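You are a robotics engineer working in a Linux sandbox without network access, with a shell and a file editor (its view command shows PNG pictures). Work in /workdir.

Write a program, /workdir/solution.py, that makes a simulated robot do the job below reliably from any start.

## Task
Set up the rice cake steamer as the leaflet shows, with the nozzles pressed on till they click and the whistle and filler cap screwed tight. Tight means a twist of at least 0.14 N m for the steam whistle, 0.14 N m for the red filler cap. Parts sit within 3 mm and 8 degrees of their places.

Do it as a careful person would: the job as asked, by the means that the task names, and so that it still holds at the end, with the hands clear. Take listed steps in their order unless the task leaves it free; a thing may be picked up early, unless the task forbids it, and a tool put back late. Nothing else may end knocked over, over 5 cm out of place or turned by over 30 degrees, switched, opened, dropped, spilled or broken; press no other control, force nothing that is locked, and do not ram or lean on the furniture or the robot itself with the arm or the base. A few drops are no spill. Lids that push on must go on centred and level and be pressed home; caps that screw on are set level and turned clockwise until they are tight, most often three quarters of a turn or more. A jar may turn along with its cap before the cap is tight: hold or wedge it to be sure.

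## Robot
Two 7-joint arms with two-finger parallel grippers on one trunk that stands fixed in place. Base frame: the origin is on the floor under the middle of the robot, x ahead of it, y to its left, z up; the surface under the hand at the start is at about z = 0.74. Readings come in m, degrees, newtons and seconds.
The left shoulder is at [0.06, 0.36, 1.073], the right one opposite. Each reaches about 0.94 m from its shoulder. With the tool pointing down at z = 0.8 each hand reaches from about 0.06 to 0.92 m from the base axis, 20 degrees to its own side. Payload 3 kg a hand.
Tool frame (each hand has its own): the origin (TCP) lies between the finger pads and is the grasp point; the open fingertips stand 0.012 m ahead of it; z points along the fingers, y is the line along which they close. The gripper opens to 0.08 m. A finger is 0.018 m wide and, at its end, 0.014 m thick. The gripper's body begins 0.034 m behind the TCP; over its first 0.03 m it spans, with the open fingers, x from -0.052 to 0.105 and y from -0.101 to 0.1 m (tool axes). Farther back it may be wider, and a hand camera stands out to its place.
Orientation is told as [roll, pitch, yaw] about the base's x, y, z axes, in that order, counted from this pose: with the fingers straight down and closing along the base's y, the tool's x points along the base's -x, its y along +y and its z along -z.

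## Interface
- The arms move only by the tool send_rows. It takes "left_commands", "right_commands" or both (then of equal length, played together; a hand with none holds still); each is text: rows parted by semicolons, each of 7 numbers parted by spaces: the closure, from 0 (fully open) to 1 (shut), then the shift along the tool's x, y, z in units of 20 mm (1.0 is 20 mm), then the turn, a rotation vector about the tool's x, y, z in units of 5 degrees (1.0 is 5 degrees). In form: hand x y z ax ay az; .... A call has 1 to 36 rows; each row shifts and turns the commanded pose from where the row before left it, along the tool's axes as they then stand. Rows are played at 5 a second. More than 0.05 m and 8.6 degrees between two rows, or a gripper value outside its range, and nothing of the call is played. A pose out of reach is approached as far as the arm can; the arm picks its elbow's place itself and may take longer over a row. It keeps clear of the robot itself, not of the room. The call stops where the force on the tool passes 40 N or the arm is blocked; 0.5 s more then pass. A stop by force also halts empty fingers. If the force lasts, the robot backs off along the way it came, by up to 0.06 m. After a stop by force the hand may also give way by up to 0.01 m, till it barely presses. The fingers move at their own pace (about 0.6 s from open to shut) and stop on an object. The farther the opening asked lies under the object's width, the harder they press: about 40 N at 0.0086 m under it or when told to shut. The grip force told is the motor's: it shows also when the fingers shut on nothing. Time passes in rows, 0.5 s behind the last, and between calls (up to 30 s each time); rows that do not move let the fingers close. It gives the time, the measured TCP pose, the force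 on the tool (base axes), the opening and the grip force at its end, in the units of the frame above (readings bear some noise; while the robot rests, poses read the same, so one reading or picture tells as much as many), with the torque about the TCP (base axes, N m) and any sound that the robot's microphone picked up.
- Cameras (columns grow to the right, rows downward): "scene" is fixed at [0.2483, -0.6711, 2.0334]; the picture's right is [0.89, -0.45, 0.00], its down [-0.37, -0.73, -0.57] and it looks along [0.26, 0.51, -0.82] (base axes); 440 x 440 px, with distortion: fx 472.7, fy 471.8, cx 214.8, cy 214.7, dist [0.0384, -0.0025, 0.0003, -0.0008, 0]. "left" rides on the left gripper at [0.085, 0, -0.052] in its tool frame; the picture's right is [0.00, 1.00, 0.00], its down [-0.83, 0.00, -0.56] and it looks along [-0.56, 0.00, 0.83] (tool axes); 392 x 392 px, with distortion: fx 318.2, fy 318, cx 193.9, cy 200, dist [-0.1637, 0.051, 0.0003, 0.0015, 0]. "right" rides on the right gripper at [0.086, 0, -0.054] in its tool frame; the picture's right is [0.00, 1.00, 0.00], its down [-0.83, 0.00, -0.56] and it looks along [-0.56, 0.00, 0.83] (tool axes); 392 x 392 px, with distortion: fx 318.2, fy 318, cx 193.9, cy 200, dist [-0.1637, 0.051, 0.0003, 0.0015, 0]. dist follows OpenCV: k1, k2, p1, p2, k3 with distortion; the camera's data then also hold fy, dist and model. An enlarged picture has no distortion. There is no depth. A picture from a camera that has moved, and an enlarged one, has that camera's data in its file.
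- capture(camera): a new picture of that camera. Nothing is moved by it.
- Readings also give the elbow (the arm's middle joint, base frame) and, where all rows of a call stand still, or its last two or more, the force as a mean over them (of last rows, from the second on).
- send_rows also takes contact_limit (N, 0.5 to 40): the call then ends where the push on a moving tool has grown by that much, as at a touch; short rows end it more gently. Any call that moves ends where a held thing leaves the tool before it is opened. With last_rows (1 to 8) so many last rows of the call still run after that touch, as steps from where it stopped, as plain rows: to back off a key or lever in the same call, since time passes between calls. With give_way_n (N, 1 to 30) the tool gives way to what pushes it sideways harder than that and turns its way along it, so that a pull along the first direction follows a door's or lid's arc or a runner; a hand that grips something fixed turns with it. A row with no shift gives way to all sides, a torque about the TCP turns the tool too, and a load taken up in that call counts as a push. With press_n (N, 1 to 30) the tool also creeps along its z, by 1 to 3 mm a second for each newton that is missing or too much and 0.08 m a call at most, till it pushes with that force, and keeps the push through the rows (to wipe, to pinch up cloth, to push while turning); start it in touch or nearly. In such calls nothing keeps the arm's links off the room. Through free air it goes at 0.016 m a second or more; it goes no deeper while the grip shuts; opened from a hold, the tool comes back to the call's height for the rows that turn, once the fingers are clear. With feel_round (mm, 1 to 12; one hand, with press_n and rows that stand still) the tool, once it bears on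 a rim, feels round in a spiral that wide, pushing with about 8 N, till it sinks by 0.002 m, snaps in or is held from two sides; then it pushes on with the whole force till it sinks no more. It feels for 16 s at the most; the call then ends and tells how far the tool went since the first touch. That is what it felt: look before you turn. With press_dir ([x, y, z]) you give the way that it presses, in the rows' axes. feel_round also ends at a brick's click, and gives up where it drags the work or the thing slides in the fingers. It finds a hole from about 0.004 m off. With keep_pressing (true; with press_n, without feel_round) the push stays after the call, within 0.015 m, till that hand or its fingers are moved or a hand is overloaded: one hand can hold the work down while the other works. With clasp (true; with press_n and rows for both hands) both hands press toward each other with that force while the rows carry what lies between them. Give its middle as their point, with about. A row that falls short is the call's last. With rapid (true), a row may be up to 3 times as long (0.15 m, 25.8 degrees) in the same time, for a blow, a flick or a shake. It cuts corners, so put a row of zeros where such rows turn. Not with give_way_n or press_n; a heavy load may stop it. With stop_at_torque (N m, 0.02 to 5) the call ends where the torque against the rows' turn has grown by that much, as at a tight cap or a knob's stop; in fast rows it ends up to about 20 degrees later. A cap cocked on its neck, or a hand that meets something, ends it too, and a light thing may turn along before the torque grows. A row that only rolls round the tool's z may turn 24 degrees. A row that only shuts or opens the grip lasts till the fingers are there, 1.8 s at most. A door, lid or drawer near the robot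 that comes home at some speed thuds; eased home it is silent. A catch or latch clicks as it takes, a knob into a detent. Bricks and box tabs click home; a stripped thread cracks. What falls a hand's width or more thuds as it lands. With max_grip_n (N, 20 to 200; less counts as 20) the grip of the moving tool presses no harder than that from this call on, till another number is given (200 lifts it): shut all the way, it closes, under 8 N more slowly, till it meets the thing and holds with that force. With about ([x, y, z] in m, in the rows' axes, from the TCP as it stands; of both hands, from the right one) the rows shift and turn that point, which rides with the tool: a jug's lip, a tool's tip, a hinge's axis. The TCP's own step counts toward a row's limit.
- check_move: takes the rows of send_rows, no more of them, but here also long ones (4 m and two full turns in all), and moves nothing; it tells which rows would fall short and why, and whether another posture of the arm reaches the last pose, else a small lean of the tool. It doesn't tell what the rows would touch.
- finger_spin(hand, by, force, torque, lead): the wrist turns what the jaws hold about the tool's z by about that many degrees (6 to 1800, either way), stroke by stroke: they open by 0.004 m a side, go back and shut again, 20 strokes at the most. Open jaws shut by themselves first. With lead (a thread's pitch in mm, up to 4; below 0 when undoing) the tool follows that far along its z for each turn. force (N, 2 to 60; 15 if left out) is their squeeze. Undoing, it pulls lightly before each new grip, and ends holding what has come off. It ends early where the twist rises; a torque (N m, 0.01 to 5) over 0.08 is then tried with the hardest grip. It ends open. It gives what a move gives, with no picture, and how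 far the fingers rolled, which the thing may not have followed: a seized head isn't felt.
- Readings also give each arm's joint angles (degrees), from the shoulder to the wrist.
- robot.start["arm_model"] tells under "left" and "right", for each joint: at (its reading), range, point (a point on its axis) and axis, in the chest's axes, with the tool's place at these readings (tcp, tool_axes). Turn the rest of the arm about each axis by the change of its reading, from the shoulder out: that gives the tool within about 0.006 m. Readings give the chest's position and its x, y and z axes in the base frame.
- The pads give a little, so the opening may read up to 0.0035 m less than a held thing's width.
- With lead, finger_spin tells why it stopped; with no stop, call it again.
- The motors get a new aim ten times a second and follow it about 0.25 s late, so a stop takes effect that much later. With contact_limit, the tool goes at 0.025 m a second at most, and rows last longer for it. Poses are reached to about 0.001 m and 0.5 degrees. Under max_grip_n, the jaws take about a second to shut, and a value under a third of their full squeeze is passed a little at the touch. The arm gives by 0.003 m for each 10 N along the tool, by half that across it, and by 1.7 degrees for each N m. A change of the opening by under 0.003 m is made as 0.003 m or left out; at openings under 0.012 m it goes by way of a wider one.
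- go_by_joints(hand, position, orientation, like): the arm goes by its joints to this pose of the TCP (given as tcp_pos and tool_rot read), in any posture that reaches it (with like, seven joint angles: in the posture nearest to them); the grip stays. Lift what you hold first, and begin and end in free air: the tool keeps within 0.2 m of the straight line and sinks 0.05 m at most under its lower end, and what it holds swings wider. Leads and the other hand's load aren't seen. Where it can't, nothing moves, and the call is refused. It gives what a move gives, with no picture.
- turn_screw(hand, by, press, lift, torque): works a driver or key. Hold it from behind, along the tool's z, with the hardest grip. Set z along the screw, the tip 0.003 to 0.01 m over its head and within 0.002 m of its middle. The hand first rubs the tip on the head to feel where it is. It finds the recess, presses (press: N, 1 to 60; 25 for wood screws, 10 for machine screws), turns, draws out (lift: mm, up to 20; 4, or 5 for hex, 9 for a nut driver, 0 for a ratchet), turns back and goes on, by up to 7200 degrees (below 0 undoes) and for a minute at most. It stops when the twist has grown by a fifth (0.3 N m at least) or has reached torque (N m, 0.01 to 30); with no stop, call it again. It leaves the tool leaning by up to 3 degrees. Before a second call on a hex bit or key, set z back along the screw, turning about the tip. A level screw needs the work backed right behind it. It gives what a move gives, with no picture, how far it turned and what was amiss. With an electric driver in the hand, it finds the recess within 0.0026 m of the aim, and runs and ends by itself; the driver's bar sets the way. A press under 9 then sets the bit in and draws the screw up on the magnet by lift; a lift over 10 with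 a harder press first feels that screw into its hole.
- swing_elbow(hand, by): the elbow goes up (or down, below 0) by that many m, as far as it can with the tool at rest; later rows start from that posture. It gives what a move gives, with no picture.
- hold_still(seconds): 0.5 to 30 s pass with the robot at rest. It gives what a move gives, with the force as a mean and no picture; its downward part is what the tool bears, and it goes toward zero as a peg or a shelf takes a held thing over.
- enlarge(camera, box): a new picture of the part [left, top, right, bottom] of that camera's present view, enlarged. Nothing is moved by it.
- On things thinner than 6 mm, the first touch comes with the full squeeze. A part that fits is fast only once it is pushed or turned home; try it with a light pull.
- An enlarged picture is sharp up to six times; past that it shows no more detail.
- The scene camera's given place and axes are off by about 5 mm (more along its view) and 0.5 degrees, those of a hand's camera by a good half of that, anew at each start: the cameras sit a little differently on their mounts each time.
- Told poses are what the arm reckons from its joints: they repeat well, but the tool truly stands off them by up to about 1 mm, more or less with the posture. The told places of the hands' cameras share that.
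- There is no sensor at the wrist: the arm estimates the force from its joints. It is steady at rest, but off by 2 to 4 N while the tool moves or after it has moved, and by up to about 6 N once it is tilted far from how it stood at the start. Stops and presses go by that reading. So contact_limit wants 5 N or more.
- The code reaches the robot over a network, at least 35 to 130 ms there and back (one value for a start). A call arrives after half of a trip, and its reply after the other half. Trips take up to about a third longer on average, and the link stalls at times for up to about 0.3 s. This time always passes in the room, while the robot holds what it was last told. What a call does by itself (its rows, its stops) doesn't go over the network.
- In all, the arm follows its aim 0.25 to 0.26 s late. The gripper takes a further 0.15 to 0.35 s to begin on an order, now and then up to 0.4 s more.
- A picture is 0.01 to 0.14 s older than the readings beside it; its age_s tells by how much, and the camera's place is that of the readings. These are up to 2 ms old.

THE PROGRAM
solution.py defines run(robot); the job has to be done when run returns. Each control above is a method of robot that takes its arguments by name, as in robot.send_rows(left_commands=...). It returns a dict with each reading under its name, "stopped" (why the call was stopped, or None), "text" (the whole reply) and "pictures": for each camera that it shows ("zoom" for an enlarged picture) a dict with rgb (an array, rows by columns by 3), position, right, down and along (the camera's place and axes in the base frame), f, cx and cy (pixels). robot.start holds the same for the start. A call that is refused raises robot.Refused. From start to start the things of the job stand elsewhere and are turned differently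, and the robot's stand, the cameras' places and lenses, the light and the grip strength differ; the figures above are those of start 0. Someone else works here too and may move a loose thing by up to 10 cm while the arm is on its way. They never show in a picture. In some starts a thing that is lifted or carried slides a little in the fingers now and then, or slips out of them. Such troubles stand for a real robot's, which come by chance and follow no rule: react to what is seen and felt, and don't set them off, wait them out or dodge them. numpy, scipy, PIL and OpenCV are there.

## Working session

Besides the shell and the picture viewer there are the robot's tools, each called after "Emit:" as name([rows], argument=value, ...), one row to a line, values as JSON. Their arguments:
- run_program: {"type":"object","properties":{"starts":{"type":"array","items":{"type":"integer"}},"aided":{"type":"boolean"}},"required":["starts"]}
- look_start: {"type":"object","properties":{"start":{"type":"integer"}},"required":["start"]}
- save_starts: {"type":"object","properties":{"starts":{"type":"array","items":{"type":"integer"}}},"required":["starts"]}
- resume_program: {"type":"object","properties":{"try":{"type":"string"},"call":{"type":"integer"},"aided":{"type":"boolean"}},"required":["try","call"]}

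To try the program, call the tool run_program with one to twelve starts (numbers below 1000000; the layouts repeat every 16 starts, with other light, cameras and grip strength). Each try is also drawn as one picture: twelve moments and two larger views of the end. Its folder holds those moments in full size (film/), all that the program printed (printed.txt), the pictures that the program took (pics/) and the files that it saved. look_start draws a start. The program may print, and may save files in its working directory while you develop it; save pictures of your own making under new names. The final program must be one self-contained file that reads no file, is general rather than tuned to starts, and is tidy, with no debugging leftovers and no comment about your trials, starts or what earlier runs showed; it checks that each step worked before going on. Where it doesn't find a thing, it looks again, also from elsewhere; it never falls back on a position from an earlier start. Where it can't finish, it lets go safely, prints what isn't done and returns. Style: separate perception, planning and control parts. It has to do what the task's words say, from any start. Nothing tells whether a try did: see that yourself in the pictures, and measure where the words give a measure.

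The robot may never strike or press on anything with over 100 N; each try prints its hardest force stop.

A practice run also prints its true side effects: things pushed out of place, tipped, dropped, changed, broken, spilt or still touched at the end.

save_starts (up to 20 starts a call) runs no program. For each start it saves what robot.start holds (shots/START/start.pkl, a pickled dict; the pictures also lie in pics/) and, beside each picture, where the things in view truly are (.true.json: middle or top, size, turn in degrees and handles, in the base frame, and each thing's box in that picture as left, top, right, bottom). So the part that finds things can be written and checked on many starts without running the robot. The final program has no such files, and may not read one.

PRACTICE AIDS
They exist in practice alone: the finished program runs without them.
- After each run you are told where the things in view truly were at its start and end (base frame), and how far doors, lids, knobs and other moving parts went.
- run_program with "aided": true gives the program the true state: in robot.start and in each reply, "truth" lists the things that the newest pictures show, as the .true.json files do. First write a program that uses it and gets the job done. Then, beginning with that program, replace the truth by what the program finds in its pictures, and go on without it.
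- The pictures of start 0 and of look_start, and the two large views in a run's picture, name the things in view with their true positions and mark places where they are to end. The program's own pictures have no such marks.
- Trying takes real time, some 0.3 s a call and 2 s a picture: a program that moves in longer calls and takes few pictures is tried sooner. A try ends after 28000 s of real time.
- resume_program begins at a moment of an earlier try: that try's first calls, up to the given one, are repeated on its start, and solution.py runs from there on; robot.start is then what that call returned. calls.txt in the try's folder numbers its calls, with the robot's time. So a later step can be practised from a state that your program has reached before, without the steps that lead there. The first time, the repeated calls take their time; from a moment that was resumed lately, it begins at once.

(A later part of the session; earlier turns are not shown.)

```bash
cd /workdir && cat src/55_work.py src/60_job.py
```

```text
class Worker:
    """What the two arms can do with things. One works while the other waits, and the scene is kept up to date."""
    TIGHT = 0.17        # N m; a fifth more than is asked, as the torque reading is noisy
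    PRESS = 30          # N; more than any nozzle takes to click
    THREAD = 4.5 * MM   # how far a part goes down its thread

    def __init__(self, robot):
        self.arms = {side: Arm(robot, side) for side in PARKED}
        self.scene = Scene()
        self.planner = Planner({side: arm.chain for side, arm in self.arms.items()}, self.scene)
        self.arm = self.arms['left']        # the one that works
        self.held, self.grasp = None, None

    # Getting about

    def move(self, pose):
        """Takes the working hand, with what it holds, over all things to the pose."""
        arm, points = self.arm, hand_points(round(self.arm.width, 3))
        if self.scene.table is None:
            return arm.go(pose)
        if self.held:
            points = np.vstack([points, transform(self.grasp.hold, self.held.kind.shape.surface(6 * MM))])
        arm.travel(route(arm.chain, self.planner.relief(self.held), arm.aim, pose, points, 0.03 if self.held else 0.045))

    def park(self):
        self.move(PARKED[self.arm.side])
        self.arm.straighten()

    def use(self, side):
        if side != self.arm.side and length(self.arm.aim[:3, 3] - PARKED[self.arm.side][:3, 3]) > 0.01:
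            self.park()
        self.arm = self.arms[side]

    # Looking

    def survey(self):
        """Finds all things anew. If some do not show, it looks again from other places."""
        views = []
        for side in sorted(self.arms, key=lambda side: side != self.arm.side):
            self.use(side)
            self.park()
        for lookouts in LOOKOUTS, OTHER_LOOKOUTS:
            for side, arm in self.arms.items():
                arm.opening = FULL_OPENING
                for lookout in lookouts[side]:
                    arm.go(lookout, 0.045)
                    if arm.mount is NOMINAL_MOUNT:
                        arm.calibrate()
                    views.append(arm.look_around())
                arm.go(PARKED[side], 0.045)
                arm.straighten()
            self.scene.survey(views)
            if not self.scene.missing():
                return

    def look_over(self, side, tool, height):
        """A wide view from over a place of the tool."""
        self.use(side)
        self.move(shift(z=height) @ tool)
        self.arm.straighten()
        return self.arm.look_around()

    def inspect(self, transfer, wary):
        """Brings the places of a thing and its neighbours up to date. If wary, any change counts as a trouble."""
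        view = self.look_over(transfer.grasp.side, transfer.grasp.tool, 0.16)
        gone = self.scene.refresh(view)
        if transfer.thing in gone:
            raise Trouble(f'the {transfer.thing.kind.name} is not where it was')
        if wary and (gone or self.scene.strange_spots(view, transfer.thing.middle)):
            raise Trouble(f'things near the {transfer.thing.kind.name} have moved')

    def sight(self, thing, views, search=4 * MM):
        """Brings a thing's place up to date from close views."""
        fit = locate(thing, views, bodies(self.scene.things, thing), search)
        if fit.support < 0.5 or fit.count < 20:
            raise Trouble(f'the {thing.kind.name} is not where it was')
        return fit.pose

    def sight_boiler(self, transfer):
        """Measures the boiler's place with the hand posed as it will be with the lid, which then hides it."""
        boiler, side = self.scene.the(BOILER), transfer.grasp.side
        tool = transfer.goals[0] @ inverse(transfer.grasp.hold)
        views = [self.look_over(side, shift(*along * boiler.pose[:3, 0]) @ tool, 0.07) for along in (0.09, 0, -0.09)]
        boiler.pose = self.sight(boiler, views, 8 * MM)

    def look_at_held(self, *also):
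        """Measures how the thing lies in the hand. Gives the view, which takes in the other bodies, too."""
        arm, thing = self.arm, self.held
        if abs(arm.width - self.grasp.width + MM) > 4 * MM:
            raise Trouble(f'the {thing.kind.name} has slipped in the fingers')
        thing.pose = arm.pose @ self.grasp.hold
        view = arm.look_around() if thing.kind is LID else arm.look_at(thing.body, *also)
        fit = locate_held(thing, view, arm.pose, bodies(self.scene.things, thing))
        if fit.support < 0.45:
            raise Trouble(f'the {thing.kind.name} lies askew in the fingers')
        thing.pose, self.grasp = fit.pose, replace(self.grasp, hold=inverse(arm.pose) @ fit.pose)
        return view

    # Taking and setting down

    def reach_round(self, thing, grasp):
        """Brings the open fingers round the thing, keeping an eye on it."""
        self.use(grasp.side)
        arm, views = self.arm, []
        point = transform(inverse(thing.pose), grasp.tool[:3, 3])
        self.move(shift(z=0.06) @ grasp.tool)
        arm.set_jaws(grasp.opening)
        for _ in range(2):
            views.append(arm.look_at(thing.body))
            self.sight(thing, views[-1:])
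            thing.pose = self.sight(thing, views)
            tool = shift(*transform(thing.pose, point)[:2] - grasp.tool[:2, 3]) @ grasp.tool
            if len(views) == 1:
                arm.go(shift(z=0.04) @ tool)
            if not arm.feel(tool) and arm.pose[2, 3] > tool[2, 3] + 3 * MM:
                raise Trouble(f'the hand met something over the {thing.kind.name}')

    def take(self, thing, grasp):
        self.reach_round(thing, grasp)
        self.arm.shut()
        if abs(self.arm.width - grasp.width + MM) > 4 * MM:
            raise Trouble(f'the fingers did not shut on the {thing.kind.name} as they should')

    def pick_up(self, transfer):
        self.take(transfer.thing, transfer.grasp)
        self.held, self.grasp = transfer.thing, transfer.grasp
        self.arm.go(shift(z=0.03) @ self.arm.aim, 0.01)
        self.look_at_held()

    def let_go(self):
        """Opens the fingers and draws them off upward."""
        arm = self.arm
        if arm.opening < arm.width - 2 * MM:
            arm.set_jaws(arm.width + PLAY + MM)
        self.held = None
        arm.go(shift(z=0.06) @ arm.aim, 0.02)

    def set_down(self):
        """Sets the held thing on a free place of the table."""
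        arm, thing = self.arm, self.held
        transfer = self.planner.laying_down(thing, self.grasp)
        if not transfer.thing:
            raise Trouble(f'there is no place to set the {thing.kind.name} down')
        goal = transfer.goals[0]
        self.move(shift(z=0.025) @ goal @ inverse(self.grasp.hold))
        with contextlib.suppress(Trouble):
            self.look_at_held()
        arm.feel(shift(z=0.015) @ goal @ inverse(self.grasp.hold))
        arm.feel(shift(z=-0.01) @ goal @ inverse(self.grasp.hold), limit=6)
        thing.pose = come_to_rest(thing.kind, goal)
        self.let_go()

    def slide(self, transfer):
        lid = transfer.thing
        way = (transfer.goals[0] - lid.pose)[:3, 3]
        self.take(Thing(LID, lid.pose), transfer.grasp)
        self.arm.go(shift(*way) @ self.arm.aim, 3 * MM)
        self.scene.move(lid, transfer.goals[0])
        self.let_go()

    # Mounting

    def aim_at(self, seat):
        """Holds the part over its seat. Gives the part's pose on the seat, as it is seen from there."""
        thing, kind, scene = self.held, self.held.kind, self.scene
        bearer = scene.bearer(kind, seat)
        for _ in range(3):
            hold, transfer = self.grasp.hold, self.planner.mounting(thing, self.grasp, seat)
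            if transfer.cost == np.inf:
                break
            goal = transfer.goals[0]
            tool = goal @ inverse(hold)
            self.move(shift(*-0.05 * tool[:2, 2], (kind.sinks + 35) * MM) @ tool)
            view = self.look_at_held((kind.shape, goal))
            if length(difference(self.grasp.hold, hold)[3:]) < np.radians(3):
                return goal if kind is LID else self.sight(bearer, [view], 6 * MM) @ inverse(bearer.pose) @ goal
        raise Trouble(f'the {kind.name} cannot be set in as it is held')

    def insert(self, goal):
        """Lowers the held part till it bears. Tells whether it has gone into its place, not onto the rim of that."""
        arm, kind = self.arm, self.held.kind
        home = goal @ inverse(self.grasp.hold)

        def entered():
            return -5 * MM < arm.pose[2, 3] - home[2, 3] < kind.enters * MM

        arm.go(shift(z=(kind.sinks + 25) * MM) @ home, 0.01)
        for height, limit in (kind.sinks + 12, 8), (kind.sinks + 4, 8), (-6, 6):
            if not arm.feel(shift(z=height * MM) @ home, limit):
                break
        if not entered() and 0 < arm.pose[2, 3] - home[2, 3] < (kind.sinks + 4) * MM:
            arm.press(9, feel_round=4)
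        return entered()

    def press_home(self):
        """Presses the held nozzle on. Tells whether it clicked."""
        for force, options in (self.PRESS, {}), (self.PRESS, {'feel_round': 3}):
            if not self.clicked():
                self.arm.press(force, 2, **options)
        return self.clicked()

    def clicked(self):
        return any('snap' in sound or 'click' in sound for sound in self.arm.heard)

    def mount(self, seat):
        """Sets the held part on its seat, and looks whether it has stayed there."""
        arm, thing, kind = self.arm, self.held, self.held.kind
        for _ in range(3):
            goal = self.aim_at(seat)
            arm.heard.clear()
            if self.insert(goal):
                break
            arm.go(shift(z=0.03) @ arm.aim, 0.01)
        else:
            raise Trouble(f'the {kind.name} does not go into its place')
        fast = kind.fixing == 'set' or kind.fixing == 'press' and self.press_home()
        self.let_go()
        thing.pose = shift(z=self.THREAD * (kind.fixing == 'screw')) @ goal
        self.scene.mounted[kind, seat] = thing
        if fast:
            self.scene.fast.add(thing)
        self.check_seat(thing)

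    def check_seat(self, thing):
        view = self.arm.look_around() if thing.kind is LID else self.arm.look_at(thing.body)
        seen = Thing(thing.kind, self.sight(thing, [view]))
        if length(seen.middle - thing.middle) > 3.5 * MM:
            raise Trouble(f'the {thing.kind.name} does not sit where it should')
        self.scene.move(thing, seen.pose) if thing.kind is LID else None

    def fasten(self, thing, seat):
        """Presses or screws on a part that sits loosely on its seat."""
        kind, place = thing.kind, self.scene.place(thing.kind, seat)
        grasp = self.planner.grasp_in_place(kind, shift(z=self.THREAD) @ place, self.planner.relief(thing))
        if not grasp:
            raise Trouble(f'no hand can get at the {kind.name} on its seat')
        thing.pose = shift(*place[:2, 3], thing.pose[2, 3])
        self.reach_round(thing, grasp)
        self.arm.heard.clear()
        if kind.fixing == 'press':
            self.arm.shut()
        fast = self.press_home() if kind.fixing == 'press' else self.screw_tight(kind)
        self.let_go()
        thing.pose = shift(*thing.pose[:2, 3], place[2, 3])
        if not fast:
            raise Trouble(f'the {kind.name} has not gone fast')
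        self.scene.fast.add(thing)
        self.check_seat(thing)

    def screw_tight(self, kind):
        """Runs the part between the open fingers down its thread. Tells whether it then bears the twist asked."""
        arm, start = self.arm, self.arm.aim
        for _ in range(4):
            arm.spin(1260, force=15, torque=0.2, lead=kind.pitch)
            arm.feel(shift(*start[:3, 3] - arm.aim[:3, 3] - 3 * MM * Z) @ arm.aim)
            idle = np.mean(arm.twist(3))
            arm.shut(min(0.85 / (kind.grips[0][1] * MM), 200))
            torque = np.mean(arm.twist(12, enough=idle + 0.28)[-5:]) - idle
            arm.set_jaws(arm.width + PLAY + MM)
            if torque > self.TIGHT:
                return True
        return False
# ======================================================================================================
# The job
# ======================================================================================================

class Job:
    """Goes through the leaflet's steps. After a trouble it frees the hands, takes stock and tries again."""
    STEPS = [(kind, seat) for kind in (LID, *PARTS) for seat in kind.seats]
    TROUBLES_A_STEP = 6
    TRANSFERS_A_TRY = 6

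    def __init__(self, robot):
        self.worker = Worker(robot)
        self.scene, self.planner = self.worker.scene, self.worker.planner
        self.troubles = {step: [] for step in self.STEPS}
        self.failures = (Trouble, robot.Refused)
        self.wary = False       # whether things may have been moved unseen since the last survey

    def done(self, step):
        return self.scene.mounted.get(step) in self.scene.fast

    def next_step(self):
        """The first open step that has not been given up and whose part has something to go onto."""
        for i, step in enumerate(self.STEPS):
            under = [(kind, seat) for kind, seat in self.STEPS[:i] if kind is LID or seat[:2] == step[1][:2]]
            if not self.done(step) and len(self.troubles[step]) < self.TROUBLES_A_STEP and all(map(self.done, under)):
                return step
        return None

    def choose(self, kind, seat):
        """The next transfer, planned on a close look at the thing that it takes."""
        inspected = []
        while True:
            if not self.scene.loose(kind):
                raise Trouble(f'no {kind.name} is to be seen')
            things = [thing for thing in inspected if thing.kind is kind][:1] or self.scene.loose(kind)
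            transfer = self.planner.next_transfer(things, seat)
            if not transfer.thing:
                raise Trouble(f'no hand can get at the {kind.name}')
            if transfer.thing in inspected:
                return transfer
            self.worker.inspect(transfer, self.wary)
            inspected.append(transfer.thing)

    def bring(self, kind, seat):
        worker = self.worker
        for _ in range(self.TRANSFERS_A_TRY):
            transfer = self.choose(kind, seat)
            self.wary = True
            if transfer.ending == 'slide':
                worker.slide(transfer)
            elif transfer.ending == 'set down':
                worker.pick_up(transfer)
                worker.set_down()
            else:
                if kind is LID:
                    worker.sight_boiler(transfer)
                worker.pick_up(transfer)
                return worker.mount(seat)
        raise Trouble(f'the {kind.name} cannot be taken so that it goes in')

    def do(self, kind, seat):
        if any(big in self.scene.missing() for big in BIG_THINGS):
            raise Trouble('the steamer and what stands by it are not all to be seen')
        if (kind, seat) not in self.scene.mounted:
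            self.bring(kind, seat)
        if not self.done((kind, seat)):
            self.worker.fasten(self.scene.mounted[kind, seat], seat)

    def free_hands(self):
        worker = self.worker
        for _ in range(2):
            with contextlib.suppress(*self.failures):
                if worker.held and worker.arm.width > 3 * MM:
                    worker.set_down()
        with contextlib.suppress(*self.failures):
            worker.let_go()

    def take_stock(self):
        self.wary = False
        with contextlib.suppress(*self.failures):
            self.worker.survey()

    def run(self):
        self.take_stock()
        while step := self.next_step():
            try:
                self.do(*step)
                if not self.next_step():
                    self.take_stock()
            except self.failures as trouble:
                print(f'Trouble with the {step[0].name}: {trouble}.')
                self.troubles[step].append(trouble)
                self.free_hands()
                self.take_stock()

    def report(self):
        undone = [step for step in self.STEPS if not self.done(step)]
        for kind, seat in undone:
            number = f' {kind.seats.index(seat) + 1}' if len(kind.seats) > 1 else ''
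            print(f'Not done: {kind.name}{number} ({(self.troubles[kind, seat] or ["its base is missing"])[-1]}).')
        if not undone:
            print('The steamer is set up.')


def run(robot):
    job = Job(robot)
    job.run()
    job.report()
```

```bash
cd /workdir && cat src/00_head.py src/10_shape.py src/12_kinds.py
```

```text
"""Sets up the rice cake steamer as its leaflet shows.

The order is: lid on the boiler, filler cap, whistle, four nozzles, four strainers, four moulds, pusher.

The file has five parts: models (what the things look like), perception (where they are), planning
(how a hand can take and set them), control (moving the arms) and the job that ties these together.
Poses are 4 x 4 matrices in the base frame, lengths are metres and angles degrees unless noted.
"""
import contextlib
import functools
import itertools
from dataclasses import dataclass, replace

import cv2
import numpy as np
from scipy.ndimage import find_objects, maximum_filter1d
from scipy.spatial.transform import Rotation

MM = 0.001
X, Y, Z = np.eye(3)


def shift(x=0.0, y=0.0, z=0.0):
    pose = np.eye(4)
    pose[:3, 3] = x, y, z
    return pose


def turn(axis, degrees):
    pose = np.eye(4)
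    pose[:3, :3] = cv2.Rodrigues(np.radians(degrees) * np.asarray(axis, float))[0]
    return pose


def inverse(pose):
    return np.linalg.inv(pose)


def transform(pose, points):
    return np.asarray(points) @ pose[:3, :3].T + pose[:3, 3]


def length(vectors):
    return np.linalg.norm(vectors, axis=-1)


def unit(vectors):
    return vectors / np.maximum(length(vectors), 1e-12)[..., None]


def heading(vector):
    return np.degrees(np.arctan2(vector[1], vector[0]))


def angle_between(a, b):
    return np.degrees(np.arccos(np.clip(np.dot(unit(a), unit(b)), -1, 1)))


def tilt_of(pose):
    return angle_between(pose[:3, 2], Z)


def wrap(degrees):
    return (degrees + 180) % 360 - 180


def nudged(pose, change):
    """The pose shifted by change[:3] and turned about its own origin by the rotation vector change[3:]."""
    result = pose.copy()
    result[:3, :3] = Rotation.from_rotvec(change[3:]).as_matrix() @ pose[:3, :3]
    result[:3, 3] += change[:3]
    return result


def difference(pose, start):
    """The change that nudges start onto pose."""
    spin = Rotation.from_matrix(pose[:3, :3] @ start[:3, :3].T).as_rotvec()
    return np.r_[pose[:3, 3] - start[:3, 3], spin]


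def disc(radius):
    return cv2.getStructuringElement(cv2.MORPH_ELLIPSE, (2 * int(radius) + 1,) * 2)
# ======================================================================================================
# Models
# ======================================================================================================

class Shape:
    """A rigid body made of upright cones and boxes, with the edges that show on it. Given in mm.

    cones: (x, y, z0, z1, r0, r1); boxes: (x0, x1, y0, y1, z0, z1); rings: (x, y, z, r);
    lines: (x0, y0, z0, x1, y1, z1). The outlines of the taller cones count as edges, too.
    dots: (z, r, count) of a ring of dark holes in its top.
    """

    def __init__(self, cones=(), boxes=(), rings=(), lines=(), dots=None):
        self.dots = dots
        self.cones = np.reshape(cones, (-1, 6)) * MM
        self.boxes = np.reshape(boxes, (-1, 3, 2)) * MM
        self.rings = np.reshape(rings, (-1, 4)) * MM
        self.lines = np.reshape(lines, (-1, 2, 3)) * MM
        self.hulls = [np.vstack([circle(x, y, z0, r0, 24), circle(x, y, z1, r1, 24)])
                      for x, y, z0, z1, r0, r1 in self.cones]
        self.hulls += [np.array(list(itertools.product(*box))) for box in self.boxes]
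        self.corners = np.vstack(self.hulls)
        self.middle = (self.corners.min(0) + self.corners.max(0)) / 2
        self.radius = length(self.corners - self.middle).max()

    def distance(self, points):
        """A lower bound of the distance to the body; below zero inside it."""
        nearest = np.full(len(points), np.inf)
        if len(self.cones):
            x, y, z0, z1, r0, r1 = self.cones.T
            z = points[:, 2:]
            slope = (r1 - r0) / (z1 - z0)
            out = np.hypot(points[:, :1] - x, points[:, 1:2] - y) - r0 - slope * (np.clip(z, z0, z1) - z0)
            nearest = np.maximum(out / np.hypot(1, slope), np.maximum(z0 - z, z - z1)).min(1)
        if len(self.boxes):
            out = np.maximum(self.boxes[:, :, 0] - points[:, None], points[:, None] - self.boxes[:, :, 1])
            nearest = np.minimum(nearest, out.max(2).min(1))
        return nearest

    def hides(self, points, eye, margin):
        """Which of the points the body, grown by the margin, hides from the eye."""
        rays = unit(eye - points)
        along = np.einsum('ij,ij->i', self.middle - points, rays)
        reach = self.radius + abs(margin)
        hidden = np.zeros(len(points), bool)
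        live = np.flatnonzero(length(points + along[:, None] * rays - self.middle) < reach)
        gone, end = np.maximum(along - reach, MM), np.minimum(along + reach, length(eye - points))
        while len(live):
            gap = self.distance(points[live] + gone[live, None] * rays[live]) - margin
            hidden[live[gap < 0]] = True
            gone[live] += np.maximum(gap, MM + 0.02 * gone[live])
            live = live[(gap >= 0) & (gone[live] < end[live])]
        return hidden

    def edges(self, eye, spacing):
        """Points on the edges that the eye can see, and the edges' directions there."""
        points, directions = [], []
        for x, y, z, r in self.rings:
            ring = circle(x, y, z, r, max(10, int(2 * np.pi * r / spacing)))
            points.append(ring)
            directions.append(np.cross(Z, ring - (x, y, z)) / r)
        lines = list(self.lines)
        for x, y, z0, z1, r0, r1 in self.cones[self.cones[:, 3] - self.cones[:, 2] > 5 * MM]:
            aside = eye[:2] - (x, y)
            cosine = (r0 + (r1 - r0) * (eye[2] - z0) / (z1 - z0)) / max(length(aside), 1e-9)
            for side in (-1, 1) if abs(cosine) < 0.7 else ():
                angle = np.arctan2(aside[1], aside[0]) + side * np.arccos(cosine)
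                out = np.array([np.cos(angle), np.sin(angle), 0])
                lines.append((out * r0 + (x, y, z0), out * r1 + (x, y, z1)))
        for start, end in lines:
            seen = length(np.cross(end - start, unit(eye - start)))
            count = int(np.clip(seen / spacing, 1, 60))
            points.append(start + (np.arange(count)[:, None] + 0.5) / count * (end - start))
            directions.append(np.tile(unit(end - start), (count, 1)))
        points, directions = np.vstack(points), np.vstack(directions)
        seen = ~self.hides(points, eye, -0.15 * MM)
        return points[seen], directions[seen]

    def surface(self, spacing):
        """Points that cover the boxes and the cones' mantles."""
        def steps(low, high):
            return np.linspace(low, high, 2 + int((high - low) / spacing))

        points = [circle(x, y, z, np.interp(z, (z0, z1), (r0, r1)), 8 + int(2 * np.pi * r0 / spacing))
                  for x, y, z0, z1, r0, r1 in self.cones for z in steps(z0, z1)]
        for box in self.boxes:
            grid = np.array(list(itertools.product(*(steps(*span) for span in box))))
            points.append(grid[np.isclose(grid[:, :, None], box).any((1, 2))])
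        return np.vstack(points)


def circle(x, y, z, radius, count):
    angles = np.arange(count) * 2 * np.pi / count
    return np.c_[x + radius * np.cos(angles), y + radius * np.sin(angles), np.full(count, z)]


def lathe(profile, x=0.0, y=0.0):
    """The cones of a turned profile of (radius, height) pairs."""
    return [(x, y, z0, z1, r0, r1) for (r0, z0), (r1, z1) in zip(profile, profile[1:]) if z1 > z0]


def rectangle(half_x, half_y, z, corner=0.0):
    """The four sides of a level rectangle, leaving out its corners."""
    x, y = half_x - corner, half_y - corner
    return [line for s in (-1, 1) for line in ((-x, s * half_y, z, x, s * half_y, z),
                                               (s * half_x, -y, z, s * half_x, y, z))]
@dataclass(eq=False)
class Kind:
    """A sort of thing. Its frame has z up along its axis and the origin under its foot. Given in mm."""
    name: str
    shape: Shape
    tint: tuple
    face: tuple = ()            # big things: (x, half length, half width, z) of what shows from above
    rests: tuple = (0,)         # the tilts in which it can lie on a level surface
    sway: float = 10            # the tilt from which it comes back to standing; 0 if it needs a holder
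    grips: tuple = ()           # (height, width) of the places where the pads can hold it
    grip_axis: tuple = (0, 0)
    seats: tuple = ()           # (x, y, z) of its places, on the lid or (the lid's own) on the boiler
    sinks: float = 0            # how far it goes down from meeting its place to being home
    enters: float = 6           # under which height over its home it must first bear, if it has gone in
    fixing: str = 'set'         # 'set', 'press' or 'screw'
    pitch: float = 0            # of its thread


@dataclass(eq=False)
class Thing:
    kind: Kind
    pose: np.ndarray

    @property
    def body(self):
        return self.kind.shape, self.pose

    @property
    def middle(self):
        return transform(self.pose, self.kind.shape.middle)


def resting(shape, tilt):
    """The pose in which the body, tilted about y, lies on the plane z = 0 with its middle over the origin."""
    pose = turn(Y, tilt)
    return shift(*-transform(pose, shape.middle)[:2], -transform(pose, shape.corners)[:, 2].min()) @ pose


def lid_shape():
    stubs = [(x, STUB_Y) for x in STUB_XS]
    posts = [(stub, [(5.8, 0), (5.8, 6.8), (4.3, 8.7)]) for stub in stubs]
    posts += [(KNOB, [(9, 0), (11.7, 12), (11.7, 22), (9.5, 25)]),
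              (NECK, [(11.55, 0), (11.55, 10), (10.3, 11.5)]),
              (TUBE, [(9.65, 0), (9.65, 30.1)]),
              (STUD, [(3.5, 0), (3.5, 8.5), (2.5, 10)])]
    rings = [(stub, z, r) for stub in stubs for z, r in ((0, 5.6), (8.7, 3.8))]
    rings += [(NECK, 0, 11.55), (NECK, 11.5, 9.8), (TUBE, 0, 9.65), (TUBE, 30.1, 9.65), (TUBE, 30.1, 7.45),
              (KNOB, 23.5, 11)]
    return Shape(cones=[cone for at, profile in posts for cone in lathe([(r, PLATE + z) for r, z in profile], *at)],
                 boxes=[(-134, 134, -69, 69, SKIRT, PLATE), (-128, 128, -63, 63, 0, SKIRT)],
                 rings=[(*at, PLATE + z, r) for at, z, r in rings],
                 lines=rectangle(134, 69, PLATE, 2))


def leaflet_shape():
    """A folded card: its face rises from the front edge at x = 0, and a prop stands behind it."""
    slope = np.tan(np.radians(60))
    steps = [(x, x + 12, -210, 210, max(x * slope - 10, 0), 5 + x * slope) for x in range(0, 165, 6)]
    sides = [(0, y, 5, 165, y, 5 + 165 * slope) for y in (-210, 210)]
    return Shape(boxes=[*steps, (165, 215, -210, 210, 0, 290), (10, 215, -210, 210, 0, 4)], lines=[(0, -210, 5, 0, 210, 5), *sides])


def turned_part(profile, rings, dots=None):
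    return Shape(lathe(profile), rings=[(0, 0, z, r) for r, z in rings], dots=dots)


# Tints: the lowest and highest log(green / red), log(green / blue) and brightness.
GREEN = ((0.25, 0.0, 0), (2.0, 2.0, 1))
STEEL = ((-0.22, -0.3, 0), (0.2, 0.3, 1))
SILVER = ((-0.2, -0.25, 0.27), (0.2, 0.3, 1))
BRASS = ((-0.8, 0.6, 0.12), (0.15, 4.0, 1))
BAMBOO = ((-0.35, 0.35, 0.08), (0.15, 1.4, 1))
WOOD = ((-0.8, 0.2, 0.08), (-0.25, 1.0, 1))
RED = ((-4.0, -0.3, 0.15), (-0.8, 0.5, 1))
TINTS = (GREEN, STEEL, SILVER, BRASS, BAMBOO, WOOD, RED)

TABLE_Z = 0.74
SKIRT, PLATE, FOOT = 8, 10.3, 11.1      # heights on the lid: its rim's underside, its top, the feet of its parts
STUB_XS, STUB_Y = (-90, -30, 30, 90), -32
KNOB, NECK, STUD, TUBE = (0, 18), (-90, 33), (55, 33), (108, 36)
RACK_HOLES = (-100, -50, 0, 50, 100)

BOILER = Kind('boiler', tint=STEEL, face=(0, 132, 67, 85), shape=Shape(
    boxes=[(-132, 132, -67, 67, 0, 85), (-148, 148, -30, 30, 55, 75)],
    lines=rectangle(132, 67, 85, 6) + rectangle(129, 64, 85, 6)))
RACK = Kind('rack', tint=WOOD, face=(0, 125, 28, 24), shape=Shape(
    boxes=[(-125, 125, -28, 28, 0, 24)], lines=rectangle(125, 28, 24, 2),
    rings=[(x, 0, 24, 5.9) for x in RACK_HOLES]))
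LEAFLET = Kind('leaflet', leaflet_shape(), STEEL, face=(60, 60, 215, 8))
LID = Kind('lid', lid_shape(), STEEL, face=(0, 134, 69, PLATE),
           grips=((25, 23.4),), grip_axis=KNOB, seats=((0, 0, 85 - SKIRT),), sinks=SKIRT, enters=3.5)
CAP = Kind('filler cap',
           turned_part([(16.5, 0), (17.1, 1), (17.1, 13), (16.2, 14.2)], [(16.2, 14.2), (16.5, 0), (12.3, 0)]),
           RED, rests=(0, 90, 180), sway=30, grips=((11, 34.2), (5, 34.2)),
           seats=((*NECK, FOOT),), sinks=10.5, enters=8, fixing='screw', pitch=2)
WHISTLE = Kind('whistle',
               turned_part([(12.4, 0), (12.4, 12.1), (7.35, 12.1), (7.35, 56.1), (4, 60)],
                           [(12.3, 0), (12.3, 12.1), (4, 60), (7.35, 56.1), (4.3, 0)]),
               BRASS, rests=(0, 96.5), grips=((44, 14.7),),
               seats=((*STUD, FOOT),), sinks=9, enters=7.5, fixing='screw', pitch=1.2)
NOZZLE = Kind('nozzle',
              turned_part([(21, 0), (21, 3.5), (13.5, 3.5), (13.5, 15.5), (12.4, 18.5)],
                          [(21, 0), (21, 3.5), (12.4, 18.5), (7.4, 18.5), (7.4, 0)]),
              BRASS, rests=(0, 120, 180), sway=45, grips=((13.8, 27), (17.5, 27), (2, 42)),
              seats=tuple((x, STUB_Y, FOOT) for x in STUB_XS), sinks=8, enters=8, fixing='press')
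STRAINER = Kind('strainer',
                turned_part([(4.6, 0), (5.7, 1.5), (5.7, 7), (12.8, 7), (12.8, 14), (11.8, 17)],
                            [(11.8, 17), (12.8, 7), (4.6, 0)], dots=(17, 9.2, 12)),
                SILVER, rests=(0, 41, 90, 180), grips=((15, 25.6), (10, 25.6)),
                seats=tuple((x, STUB_Y, FOOT + 11.5) for x in STUB_XS), sinks=7)
MOULD = Kind('mould', turned_part([(19, 0), (19, 72)], [(19, 72), (15.45, 72), (19, 0), (16, 0)]),
             BAMBOO, rests=(0, 90), grips=((61, 38),),
             seats=tuple((x, STUB_Y, FOOT + 3.5) for x in STUB_XS), sinks=25)
PUSHER = Kind('pusher',
              turned_part([(4, 0), (5.45, 2), (5.45, 86), (7.5, 86), (8.9, 89), (8.9, 116), (7.5, 118)],
                          [(8.6, 116.7), (8.35, 87.8)]),
              WOOD, rests=(0, 88), sway=0, grips=((104, 17.8),), seats=((*TUBE, FOOT),), sinks=29)
BIG_THINGS = (BOILER, LID, RACK, LEAFLET)
PARTS = (CAP, WHISTLE, NOZZLE, STRAINER, MOULD, PUSHER)

FULL_OPENING = 0.08
PAD_MIDDLE = 3.5 * MM
FINGERS_DOWN = turn(Y, 180)
NOMINAL_MOUNT = shift(0.0862, 0, -0.0543) @ turn(Y, -34.23) @ turn(Z, 90)
PICTURE_SIZE = 392
PAD_BOXES = ((0, 262, 120, 382), (272, 262, 392, 382))     # where the open pads show in the hand's picture


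def finger_boxes(opening):
    half = opening / 2 / MM
    return [(-x, x, *sorted((side * (half + y0), side * (half + y1))), z0, z1) for side in (-1, 1)
            for x, y0, y1, z0, z1 in ((9, 0, 14.5, -6, 12.3), (10, 7, 21, -14, -5), (11, 10, 27, -40, -13))]


def pad_edges(opening):
    """The edges of the finger pads in the tool's frame."""
    half = opening / 2 / MM
    edges = [(8.75, 9.4, -5, 8.75, 9.4, 9), (-8.75, 1, -5.18, -8.75, 6.5, -5.18), (8.75, 1, 9.89, 8.75, 7.5, 9.89),
             (8, 8, -5.6, -8, 8, -5.6), (8.75, 1, -5.1, 8.75, 6.5, -5.1)]
    return Shape(boxes=[(-0.1, 0.1) * 3], lines=[(x0, side * (half + y0), z0, x1, side * (half + y1), z1)
                                                 for side in (-1, 1) for x0, y0, z0, x1, y1, z1 in edges])


GRIPPER_BODY = Shape(boxes=[(-22, 22, -102, 102, -100, -33), (-31, 31, -45, 45, -100, -70),
                            (-53, -20, -18, 18, -84, -44), (-38, 38, -86, 0, -155, -108), (-6, 6, 0, 104, -128, -100),
                            (72, 112, -16, 16, -76, -56), (78, 106, -16, 16, -82, -50), (82, 100, -16, 16, -86, -46),
                            (20, 60, -16, 16, -108, -72), (55, 90, -16, 16, -96, -60)],
                     cones=lathe([(47, -268), (47, -100)]))
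```

```bash
cd /workdir && cat src/25_locate.py src/35_scene.py src/50_arm.py dev/trace.py lg.sh build.py
```

```text
def stitched(tiles):
    """One picture out of enlarged tiles of the same view."""
    focal = tiles[0]['f']
    scales = [focal / tile['f'] for tile in tiles]
    centres = [np.array([tile['cx'], tile['cy']]) * scale for tile, scale in zip(tiles, scales)]
    centre = np.max(centres, 0)
    ends = [centre - c + np.multiply(t['rgb'].shape[1::-1], s) for t, s, c in zip(tiles, scales, centres)]
    width, height = np.max(ends, 0).astype(int)
    rgb = np.zeros((height, width, 3), np.uint8)
    for i, (tile, scale, own) in enumerate(zip(tiles, scales, centres)):
        placing = np.c_[scale * np.eye(2), centre - own + (scale - 1) / 2]
        cv2.warpAffine(np.ascontiguousarray(tile['rgb'], np.uint8), placing, (width, height), rgb,
                       borderMode=cv2.BORDER_TRANSPARENT if i else cv2.BORDER_REPLICATE)
    return {'rgb': rgb, 'f': focal, 'cx': centre[0], 'cy': centre[1]}


def camera_mount(pictures, opening):
    """The hand camera's true pose in the tool's frame, from where it sees the finger pads."""
    pads, views = pad_edges(opening), [View(picture, NOMINAL_MOUNT) for picture in pictures]
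    toward = unit(-NOMINAL_MOUNT[:3, 3])
    axes = np.c_[Y, np.cross(toward, Y), toward]
    rough = max((fit_edges(pads, shift(*toward * depth * MM), views, freedom((4, 4, 2), (0.3,) * 3, axes), 11 * MM)
                 for depth in range(-11, 12, 2)), key=lambda fit: fit.support * fit.count)
    fit = fit_edges(pads, rough.pose, views, freedom((4, 4, 4), (1, 1, 1), axes), slack=0.7 * MM)
    return inverse(fit.pose) @ NOMINAL_MOUNT if fit.support > 0.6 else None


def locate(thing, views, others, search=8 * MM):
    """Where a resting thing is, given that it is near its last known pose."""
    return fit_edges(*thing.body, views, freedom((5, 5, 1), (0.3, 0.3, 4)), search, others)


def locate_held(thing, view, tool, others):
    """Where a held thing is. It may have slid or swung between the pads, which one view shows less sharply."""
    axes = tool[:3, [0, 2, 1]]
    steady = fit_edges(*thing.body, [view], freedom((0.5, 0.2, 0.5), (0.5, 0.5, 0.5), axes), others=others, slack=MM)
    swings = [turn(Y, angle) for angle in (0, -8, 8, -18, 18)] + [turn(X, -7), turn(X, 7)]
    slid = max((fit_edges(thing.kind.shape, tool @ swing @ inverse(tool) @ thing.pose, [view],
                          freedom((3, 3, 1), (1, 3, 5), axes), 8 * MM, others) for swing in swings),
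               key=lambda fit: fit.support * min(fit.count, steady.count + 1))
    return slid if slid.support * min(slid.count / (steady.count + 1), 1) > steady.support + 0.08 else steady
class Scene:
    """What is known of the table and of the things on it."""

    def __init__(self):
        self.table = None
        self.things = []
        self.mounted = {}       # (kind, seat): the thing that sits there
        self.fast = set()       # those of them that need no more pressing or screwing
        self.first_seen = {}    # kind: where its middle was

    def the(self, kind):
        return next((thing for thing in self.things if thing.kind is kind), None)

    def steamer(self):
        return [self.the(BOILER), *self.mounted.values()]

    def loose(self, *kinds):
        return [thing for thing in self.things if thing.kind in kinds and thing not in self.steamer()]

    def place(self, kind, seat):
        return self.the(BOILER if kind is LID else LID).pose @ shift(*np.multiply(seat, MM))

    def bearer(self, kind, seat):
        """The thing that a part goes onto."""
        nozzle = self.mounted.get((NOZZLE, (*seat[:2], FOOT)))
        return self.the(BOILER) if kind is LID else nozzle or self.the(LID)

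    def topmost(self, thing):
        """The loose part that lies on the thing, or else the thing itself."""
        lowest = transform(thing.pose, thing.kind.shape.corners)[:, 2].min()
        for other in self.loose(*PARTS):
            points = transform(other.pose, other.kind.shape.corners)
            if points[:, 2].min() > lowest + 5 * MM > thing.kind.shape.distance(
                    transform(inverse(thing.pose), points)).min() + lowest:
                return other
        return thing

    def move(self, thing, pose):
        """Notes a thing's new pose. What belongs to the steamer moves as one."""
        change = pose @ inverse(thing.pose)
        for each in self.steamer() if thing in self.steamer() else [thing]:
            each.pose = change @ each.pose

    def missing(self):
        return [kind for kind in (*BIG_THINGS, *PARTS)
                if sum(thing.kind is kind for thing in self.things) < max(len(kind.seats), 1)]

    def survey(self, views):
        """Finds all things anew in views of the whole table."""
        self.table = find_table(views) if self.table is None else self.table
        if self.table is None:
            return
        found = []
        if self.mounted:
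            lid = self.the(LID)
            fit = locate(lid, views, bodies(self.steamer(), lid))
            seen = fit if fit.support > 0.5 else find_big(LID, views, self.table, [], feet=(LID.seats[0][2],))
            if seen:
                self.move(lid, seen.pose)
            found = self.steamer()
        for kind in (LEAFLET, RACK) if self.mounted else (LEAFLET, LID, BOILER, RACK):
            found += filter(None, [find_big(kind, views, self.table, bodies(found))])
        self.things = found + PartFinder(views, self.table, found).find()
        for thing in self.things:
            self.settle(thing)
            self.first_seen.setdefault(thing.kind, thing.middle)

    def settle(self, thing):
        """Notes a thing that seems to be at about the table's height as lying on it."""
        gap = transform(thing.pose, thing.kind.shape.corners)[:, 2].min() - TABLE_Z
        if gap < 3 * MM and thing.kind is not PUSHER:
            self.move(thing, shift(z=-gap) @ thing.pose)

    def refresh(self, view):
        """Corrects the places of the things in a near view. Gives those that are not where they were."""
        gone = []
        for thing in [self.the(LID), *self.loose(RACK, *PARTS)] + [self.the(BOILER)] * (not self.mounted):
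            others = bodies(self.things, thing)
            if len(Trace(*thing.body, view, others).points) >= 40:
                fit = locate(thing, [view], others)
                if fit.support > 0.55:
                    self.move(thing, fit.pose)
                    self.settle(thing)
                else:
                    gone.append(thing)
        return gone

    def strange_spots(self, view, place):
        """The patches near the place that look like parts, but which no known thing accounts for."""
        spots = PartFinder([view], self.table, self.things).spots(view)
        return [spot for spot in spots
                if spot.area > (12 * MM) ** 2 and length(view.at_height(spot.pixel, place[2]) - place) < 0.15]
# ======================================================================================================
# Control
# ======================================================================================================

class Trouble(Exception):
    """A step has not worked out as it was planned."""


class Arm:
    """One arm with its gripper and its camera."""
    GIVE = 0.4 * MM     # how far the tool stays behind its aim for each newton that it pushes with

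    def __init__(self, robot, side):
        self.robot, self.side = robot, side
        self.chain = Chain(robot.start, side)
        self.mount = NOMINAL_MOUNT
        self.heard = set()              # the sounds since this was last cleared
        self.read(robot.start)
        self.aim = self.pose            # the commanded pose, from which the next row starts
        self.opening = FULL_OPENING     # the commanded opening

    def read(self, reply):
        self.pose = shift(*reply[f'{self.side}_tcp_pos'])
        self.pose[:3, :3] = Rotation.from_euler('xyz', reply[f'{self.side}_tool_rot'], degrees=True).as_matrix()
        self.pose = self.pose @ FINGERS_DOWN
        self.width = reply[f'{self.side}_gripper_width']
        self.force = np.array(reply[f'{self.side}_wrist_force'])
        self.moment = np.array(reply[f'{self.side}_moment'])
        self.stopped = reply['stopped'] or ('out of reach' if 'out of reach' in reply['text'] else None)
        self.heard.update(line for line in reply['text'].splitlines() if line.startswith('heard'))

    def follow(self, poses, **options):
        """Plays one row for each pose. Tells whether the tool got to the last one."""
        for first in range(0, len(poses), 36):
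            rows = []
            for pose in poses[first:first + 36]:
                step = difference(inverse(self.aim) @ pose, np.eye(4))
                rows.append([1 - self.opening / FULL_OPENING, *step[:3] / 0.02, *np.degrees(step[3:]) / 5])
                self.aim = pose
            text = '; '.join(' '.join(f'{value:.5f}' for value in row) for row in rows)
            self.read(self.robot.send_rows(**{f'{self.side}_commands': text}, **options))
            if self.stopped:
                self.aim = self.pose
                return False
            error = difference(self.pose, self.aim)
            self.aim = nudged(self.aim, error * np.clip(1 - 0.5 * MM / (length(error[:3]) + 1e-9), 0.25, 1))
        return True

    def travel(self, poses):
        """Goes through free air."""
        if poses and not self.follow([*poses, poses[-1]]):
            raise Trouble(f'the {self.side} arm did not get where it was sent ({self.stopped})')

    def go(self, pose, step=0.03):
        self.travel(self.chain.between(self.aim, pose, step))

    def feel(self, pose, limit=8, step=5 * MM):
        """Goes slowly and stops at a touch. Tells whether the tool got to the pose."""
        return self.follow([*self.chain.between(self.aim, pose, step, 3), pose], contact_limit=limit)

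    def press(self, force, seconds=1.0, **options):
        """Pushes straight down, and eases off again."""
        down = [float(value) for value in -self.aim[2, :3]]
        self.follow([self.aim] * round(5 * seconds), press_n=force, press_dir=down, **options)
        self.aim = shift(z=-self.GIVE * max(self.force[2], 0)) @ self.pose
        self.follow([self.pose] * 2)

    def straighten(self):
        """Brings the elbow back up, from where long moves let it wander."""
        like = self.chain.postures(self.aim[None])[0][0]
        if np.isfinite(like).all():
            orientation = Rotation.from_matrix((self.aim @ FINGERS_DOWN)[:3, :3]).as_euler('xyz', degrees=True)
            with contextlib.suppress(self.robot.Refused):
                self.read(self.robot.go_by_joints(hand=self.side, position=self.aim[:3, 3].tolist(),
                                                  orientation=orientation.tolist(), like=like.tolist()))

    def set_jaws(self, opening, **options):
        self.opening = min(opening, FULL_OPENING)
        aim = self.aim
        self.follow([aim, aim], **options)
        self.aim = aim

    def shut(self, force=200):
        self.set_jaws(0, max_grip_n=force)

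    def twist(self, steps, enough=np.inf):
        """Rolls the tool clockwise in small steps. Gives the torque (N m) against each of them."""
        torques = []
        while len(torques) < steps and not (len(torques) > 3 and np.mean(torques[-4:]) > enough):
            self.follow([self.aim @ turn(Z, 2.5)] * 2)
            torques.append(self.moment[2])
        return torques

    def spin(self, degrees, **options):
        self.read(self.robot.finger_spin(hand=self.side, by=degrees, **options))
        self.aim, self.opening = self.pose, min(self.width, FULL_OPENING)

    def picture(self, box):
        box = [float(value) for value in np.clip(box, 0, PICTURE_SIZE)]
        return self.robot.enlarge(camera=self.side, box=box)['pictures']['zoom']

    def view(self, picture):
        return View(picture, self.pose @ self.mount, [(Shape(boxes=finger_boxes(self.width)), self.pose)])

    def look_around(self):
        """The camera's whole view, at twice its plain sharpness."""
        halves = ((0, PICTURE_SIZE / 2 + 4), (PICTURE_SIZE / 2 - 4, PICTURE_SIZE))
        return self.view(stitched([self.picture((left, top, right, bottom))
                                   for left, right in halves for top, bottom in halves]))

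    def look_at(self, *bodies, margin=12 * MM):
        """An enlarged view of the (shape, pose) bodies."""
        lens = self.robot.start['pictures'][self.side]
        back = inverse(self.pose @ self.mount)
        local = np.vstack([transform(back @ pose, shape.corners) for shape, pose in bodies])
        depths = np.maximum(local[:, 2:], 0.03)
        slopes = np.clip(np.vstack([local[:, :2] - margin, local[:, :2] + margin]) / np.tile(depths, (2, 1)), -0.7, 0.7)
        pixels = (lens['cx'], lens['cy']) + lens['f'] * slopes * (1 + lens['dist'][0] * slopes ** 2)
        half = np.clip(np.ptp(pixels, axis=0).max() / 2, PICTURE_SIZE / 12, PICTURE_SIZE / 2)
        middle = np.clip((pixels.min(0) + pixels.max(0)) / 2, half, PICTURE_SIZE - half)
        return self.view(self.picture([*middle - half, *middle + half]))

    def calibrate(self):
        """Measures how the camera sits on the hand. Tells whether that worked."""
        self.set_jaws(FULL_OPENING)
        mount = camera_mount([self.picture(box) for box in PAD_BOXES], self.width)
        if mount is not None:
            self.mount = mount
        return mount is not None
import pickle, time, os, sys
np.set_printoptions(precision=2,suppress=True,linewidth=200)
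_LOG=open('log.txt','w'); CALLS=[0]; NV=[0]; TRUTH={}; NOW=[0]; J={}
def log(*a): print(*a,file=_LOG,flush=True)
def fmt(p): return '[%.1f %.1f %.1f]'%tuple(np.asarray(p)[:3]*1e3)
def dfmt(a,b):
    d=difference(a,b); return fmt(d)+'(%.1f %.1f %.1f)'%tuple(np.degrees(d[3:]))
def short(t): return t.replace('the force on the tool changed by as much as was asked','touch').replace("; the commanded pose now lies on the row's line, as far along as the tool got",'').replace('stopped in ','').replace(' (left hand)','').replace(' (right hand)','')
class Spy:
    def __init__(s,r): s.r=r; s.start=r.start; s.Refused=r.Refused
    def __getattr__(s,n):
        f=getattr(s.r,n)
        def g(**k):
            try: r=f(**k)
            except s.Refused as e: log('  REFUSED',n,e); raise
            CALLS[0]+=1; NOW[0]=r.get('time',NOW[0])
            if 'truth' in r: TRUTH['last']=r['truth']
            if n not in('enlarge','capture'):
                h=k.get('hand') or ('left' if 'left_commands' in k else 'right'); rows=k.get(h+'_commands','').count(';')+1
                extra=[l for l in r['text'].split('\n') if l.strip() and not l.startswith(('time','left_','right_','chest','left joints','right joints','stopped'))]
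                log('  #%d t%.0f %s %s n%d'%(CALLS[0],r['time'],n[:4],h[0],rows),*('%s=%s'%(a,b) for a,b in k.items() if 'commands' not in a and a not in('hand','press_dir','max_grip_n','position','orientation','like')),fmt(r[h+'_tcp_pos']),r[h+'_tool_rot'],'F',r[h+'_wrist_force'],'w%.1f/%.0f'%(r[h+'_gripper_width']*1e3,r[h+'_gripper_force']),'STOP:'+short(r['stopped']) if r['stopped'] else '',*extra,*(('from',J.get(h),'to',np.int32(r[h+'_joint angles']),fmt(k['position'])) if 'like' in k else ())); J[h]=np.int32(r[h+'_joint angles'])
            return r
        return g
def keep(name,view,**extra):
    d=dict(png=cv2.imencode('.png',view.rgb[:,:,::-1])[1],f=view.focal,cx=view.centre[0]+.5,cy=view.centre[1]+.5,camera=view.camera,blockers=[(s.boxes/MM,p) for s,p in view.blockers[:1]],**extra)
    pickle.dump(d,open(name+'.pkl','wb'))
os.makedirs('v',exist_ok=True)
_view=Arm.view
def view(self,picture):
    v=_view(self,picture); NV[0]+=1; v.n=NV[0]; keep('v/%d'%v.n,v,tool=self.pose,truth=TRUTH.get('last')); return v
Arm.view=view
FITS=open('fits.pkl','wb'); KK={k.name:k for k in (*BIG_THINGS,*PARTS)}; SH={id(k.shape):k.name for k in KK.values()}
def _wrap(name):
    f=globals()[name]
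    def g(thing,views,*a,**k):
        fit=f(thing,views,*a,**k); vs=[v.n for v in (views if isinstance(views,list) else [views])]
        others=a[1] if name=='locate_held' else a[0]
        pickle.dump(dict(fn=name,kind=thing.kind.name,guess=thing.pose,pose=fit.pose,views=vs,support=fit.support,caller=sys._getframe(1).f_code.co_name,others=[(SH[id(s)],p) for s,p in others if id(s) in SH]),FITS); FITS.flush()
        m=shift(*thing.kind.shape.middle); T=inverse(a[0]) if name=='locate_held' else np.eye(4)
        if sys._getframe(1).f_code.co_name!='refresh' or fit.support<.65: log('   ',name,thing.kind.name,vs,'s%.2f n%d'%(fit.support,fit.count),dfmt(T@fit.pose@m,T@thing.pose@m))
        return fit
    globals()[name]=g
_wrap('locate'); _wrap('locate_held')
def save_state(job,tag=''):
    s=job.scene; w=job.worker; st=dict(table=s.table,things=[(t.kind.name,t.pose) for t in s.things],mounted=[(k.name,k.seats.index(seat),s.things.index(t),t in s.fast) for (k,seat),t in s.mounted.items()],first={k.name:v for k,v in s.first_seen.items()},side=w.arm.side,
        arms={h:{k:v for k,v in a.__dict__.items() if k not in('robot','chain')} for h,a in w.arms.items()})
    pickle.dump(st,open('v/state_%d.pkl'%CALLS[0],'wb')); log('STATE',CALLS[0],tag,'cpu %.0f'%time.process_time(),'real %.0f'%(time.time()-T0))
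T0=time.time()
def _hook(cls,name,before=None,after=None):
    f=getattr(cls,name)
    def g(self,*a,**k):
        if before: before(self,*a,**k)
        try: r=f(self,*a,**k)
        except Trouble as e:
            if name in('do','survey','set_down'): log('TROUBLE',name,e)
            raise
        if after: after(self,r,*a,**k)
        return r
    setattr(cls,name,g)
def tdesc(t): return '%s %s t%.0f'%(t.kind.name,fmt(t.middle),tilt_of(t.pose))
_hook(Job,'do',lambda j,k,s:save_state(j,'%s %d'%(k.name,k.seats.index(s))))
_hook(Job,'take_stock',lambda j:save_state(j,'stock'))
_hook(Job,'choose',None,lambda j,t,*a:log('PLAN',tdesc(t.thing),t.ending,t.grasp.side,'lean%.0f op%.0f c%.1f/%.1f'%(180-tilt_of(t.grasp.tool),t.grasp.opening*1e3,t.grasp.cost,t.cost)))
_hook(Scene,'refresh',None,lambda s,r,v:r and log('GONE',v.n,[tdesc(t) for t in r]))
_hook(Scene,'strange_spots',None,lambda s,r,v,p:r and log('STRANGE',v.n,[(np.int32(x.pixel).tolist(),int(x.area*1e6)) for x in r]))
OLD=[]
def _surveyed(s,r,views):
    log('SURVEY',views[0].n,views[-1].n,'missing',[k.name for k in s.missing()],'changed',[tdesc(t) for t in s.things if OLD and not any(k is t.kind and length(m-t.middle)<.006 for k,m in OLD)])
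    pickle.dump([(t.kind.name,t.pose) for t in s.things],open('v/survey_%d.pkl'%views[0].n,'wb'))
_hook(Scene,'survey',lambda s,v:OLD.__setitem__(slice(None),[(t.kind,t.middle) for t in s.things]),_surveyed)
_hook(Worker,'insert',None,lambda w,r,g:log('INSERT',w.held.kind.name,r,dfmt(w.arm.pose@w.grasp.hold,g),'lean%.0f'%(180-tilt_of(w.arm.pose))))
_hook(Arm,'twist',None,lambda a,r,*x,**k:log('TWIST',np.array(r),'mean %.2f'%np.mean(r[-5:])))
def open_job(robot):
    spy=Spy(robot); st=None
    if robot.start.get('time',1)>0:
        folder,call,*more=open('/workdir/tmp/resume.txt').read().split(); spy.start=pickle.load(open(f'/workdir/runs/{folder}/v/start.pkl','rb')); st=pickle.load(open(f'/workdir/runs/{folder}/v/state_{call}.pkl','rb')); CALLS[0]=int(call)
    pickle.dump(spy.start,open('v/start.pkl','wb')); job=Job(spy)
    if st:
        s=job.scene; s.table=st['table']; s.things=[Thing(KK[n],p) for n,p in st['things']]; s.mounted={(KK[n],KK[n].seats[j]):s.things[i] for n,j,i,f in st['mounted']}; s.fast={s.things[i] for n,j,i,f in st['mounted'] if f}; s.first_seen={KK[n]:v for n,v in st['first'].items()}
        for h,a in job.worker.arms.items(): a.__dict__.update(st['arms'][h])
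        job.worker.arm=job.worker.arms[st['side']]
        if not more: job.take_stock=lambda:job.__dict__.pop('take_stock')
    return job
def run(robot):
    cv2.setNumThreads(1); job=open_job(robot); job.run(); job.report(); save_state(job,'end')
    import resource; log('RSS',resource.getrusage(resource.RUSAGE_SELF).ru_maxrss//1024)
# lg.sh RUN [pattern]: the notable lines of each try's log
for d in runs/$1_*; do echo "== $d $(grep -c . $d/log.txt) $(grep 'STATE' $d/log.txt | tail -1) $(grep RSS $d/log.txt)"; grep -E "${2:-TROUBLE|GONE|STRANGE|REFUSED|INSERT.*False|STOP:[^r t]|STOP:row [0-9]+: [^t]|STOP:row [0-9]+: th|reach|thud|crack|SURVEY.*\['}" $d/log.txt | cut -c1-${3:-220}; done
"""build.py [dev modules...]: joins src/*.py into solution.py; dev modules are appended for practice runs."""
import glob,sys
text='\n\n'.join(open(f).read() for f in sorted(glob.glob('/workdir/src/*.py')))
open('/workdir/final.py','w').write(text)
for m in sys.argv[1:]: text+='\n\n'+open(f'/workdir/dev/{m}.py').read()
open('/workdir/solution.py','w').write(text); compile(text,'solution.py','exec'); print(len(text.split('\n')),'lines')
```

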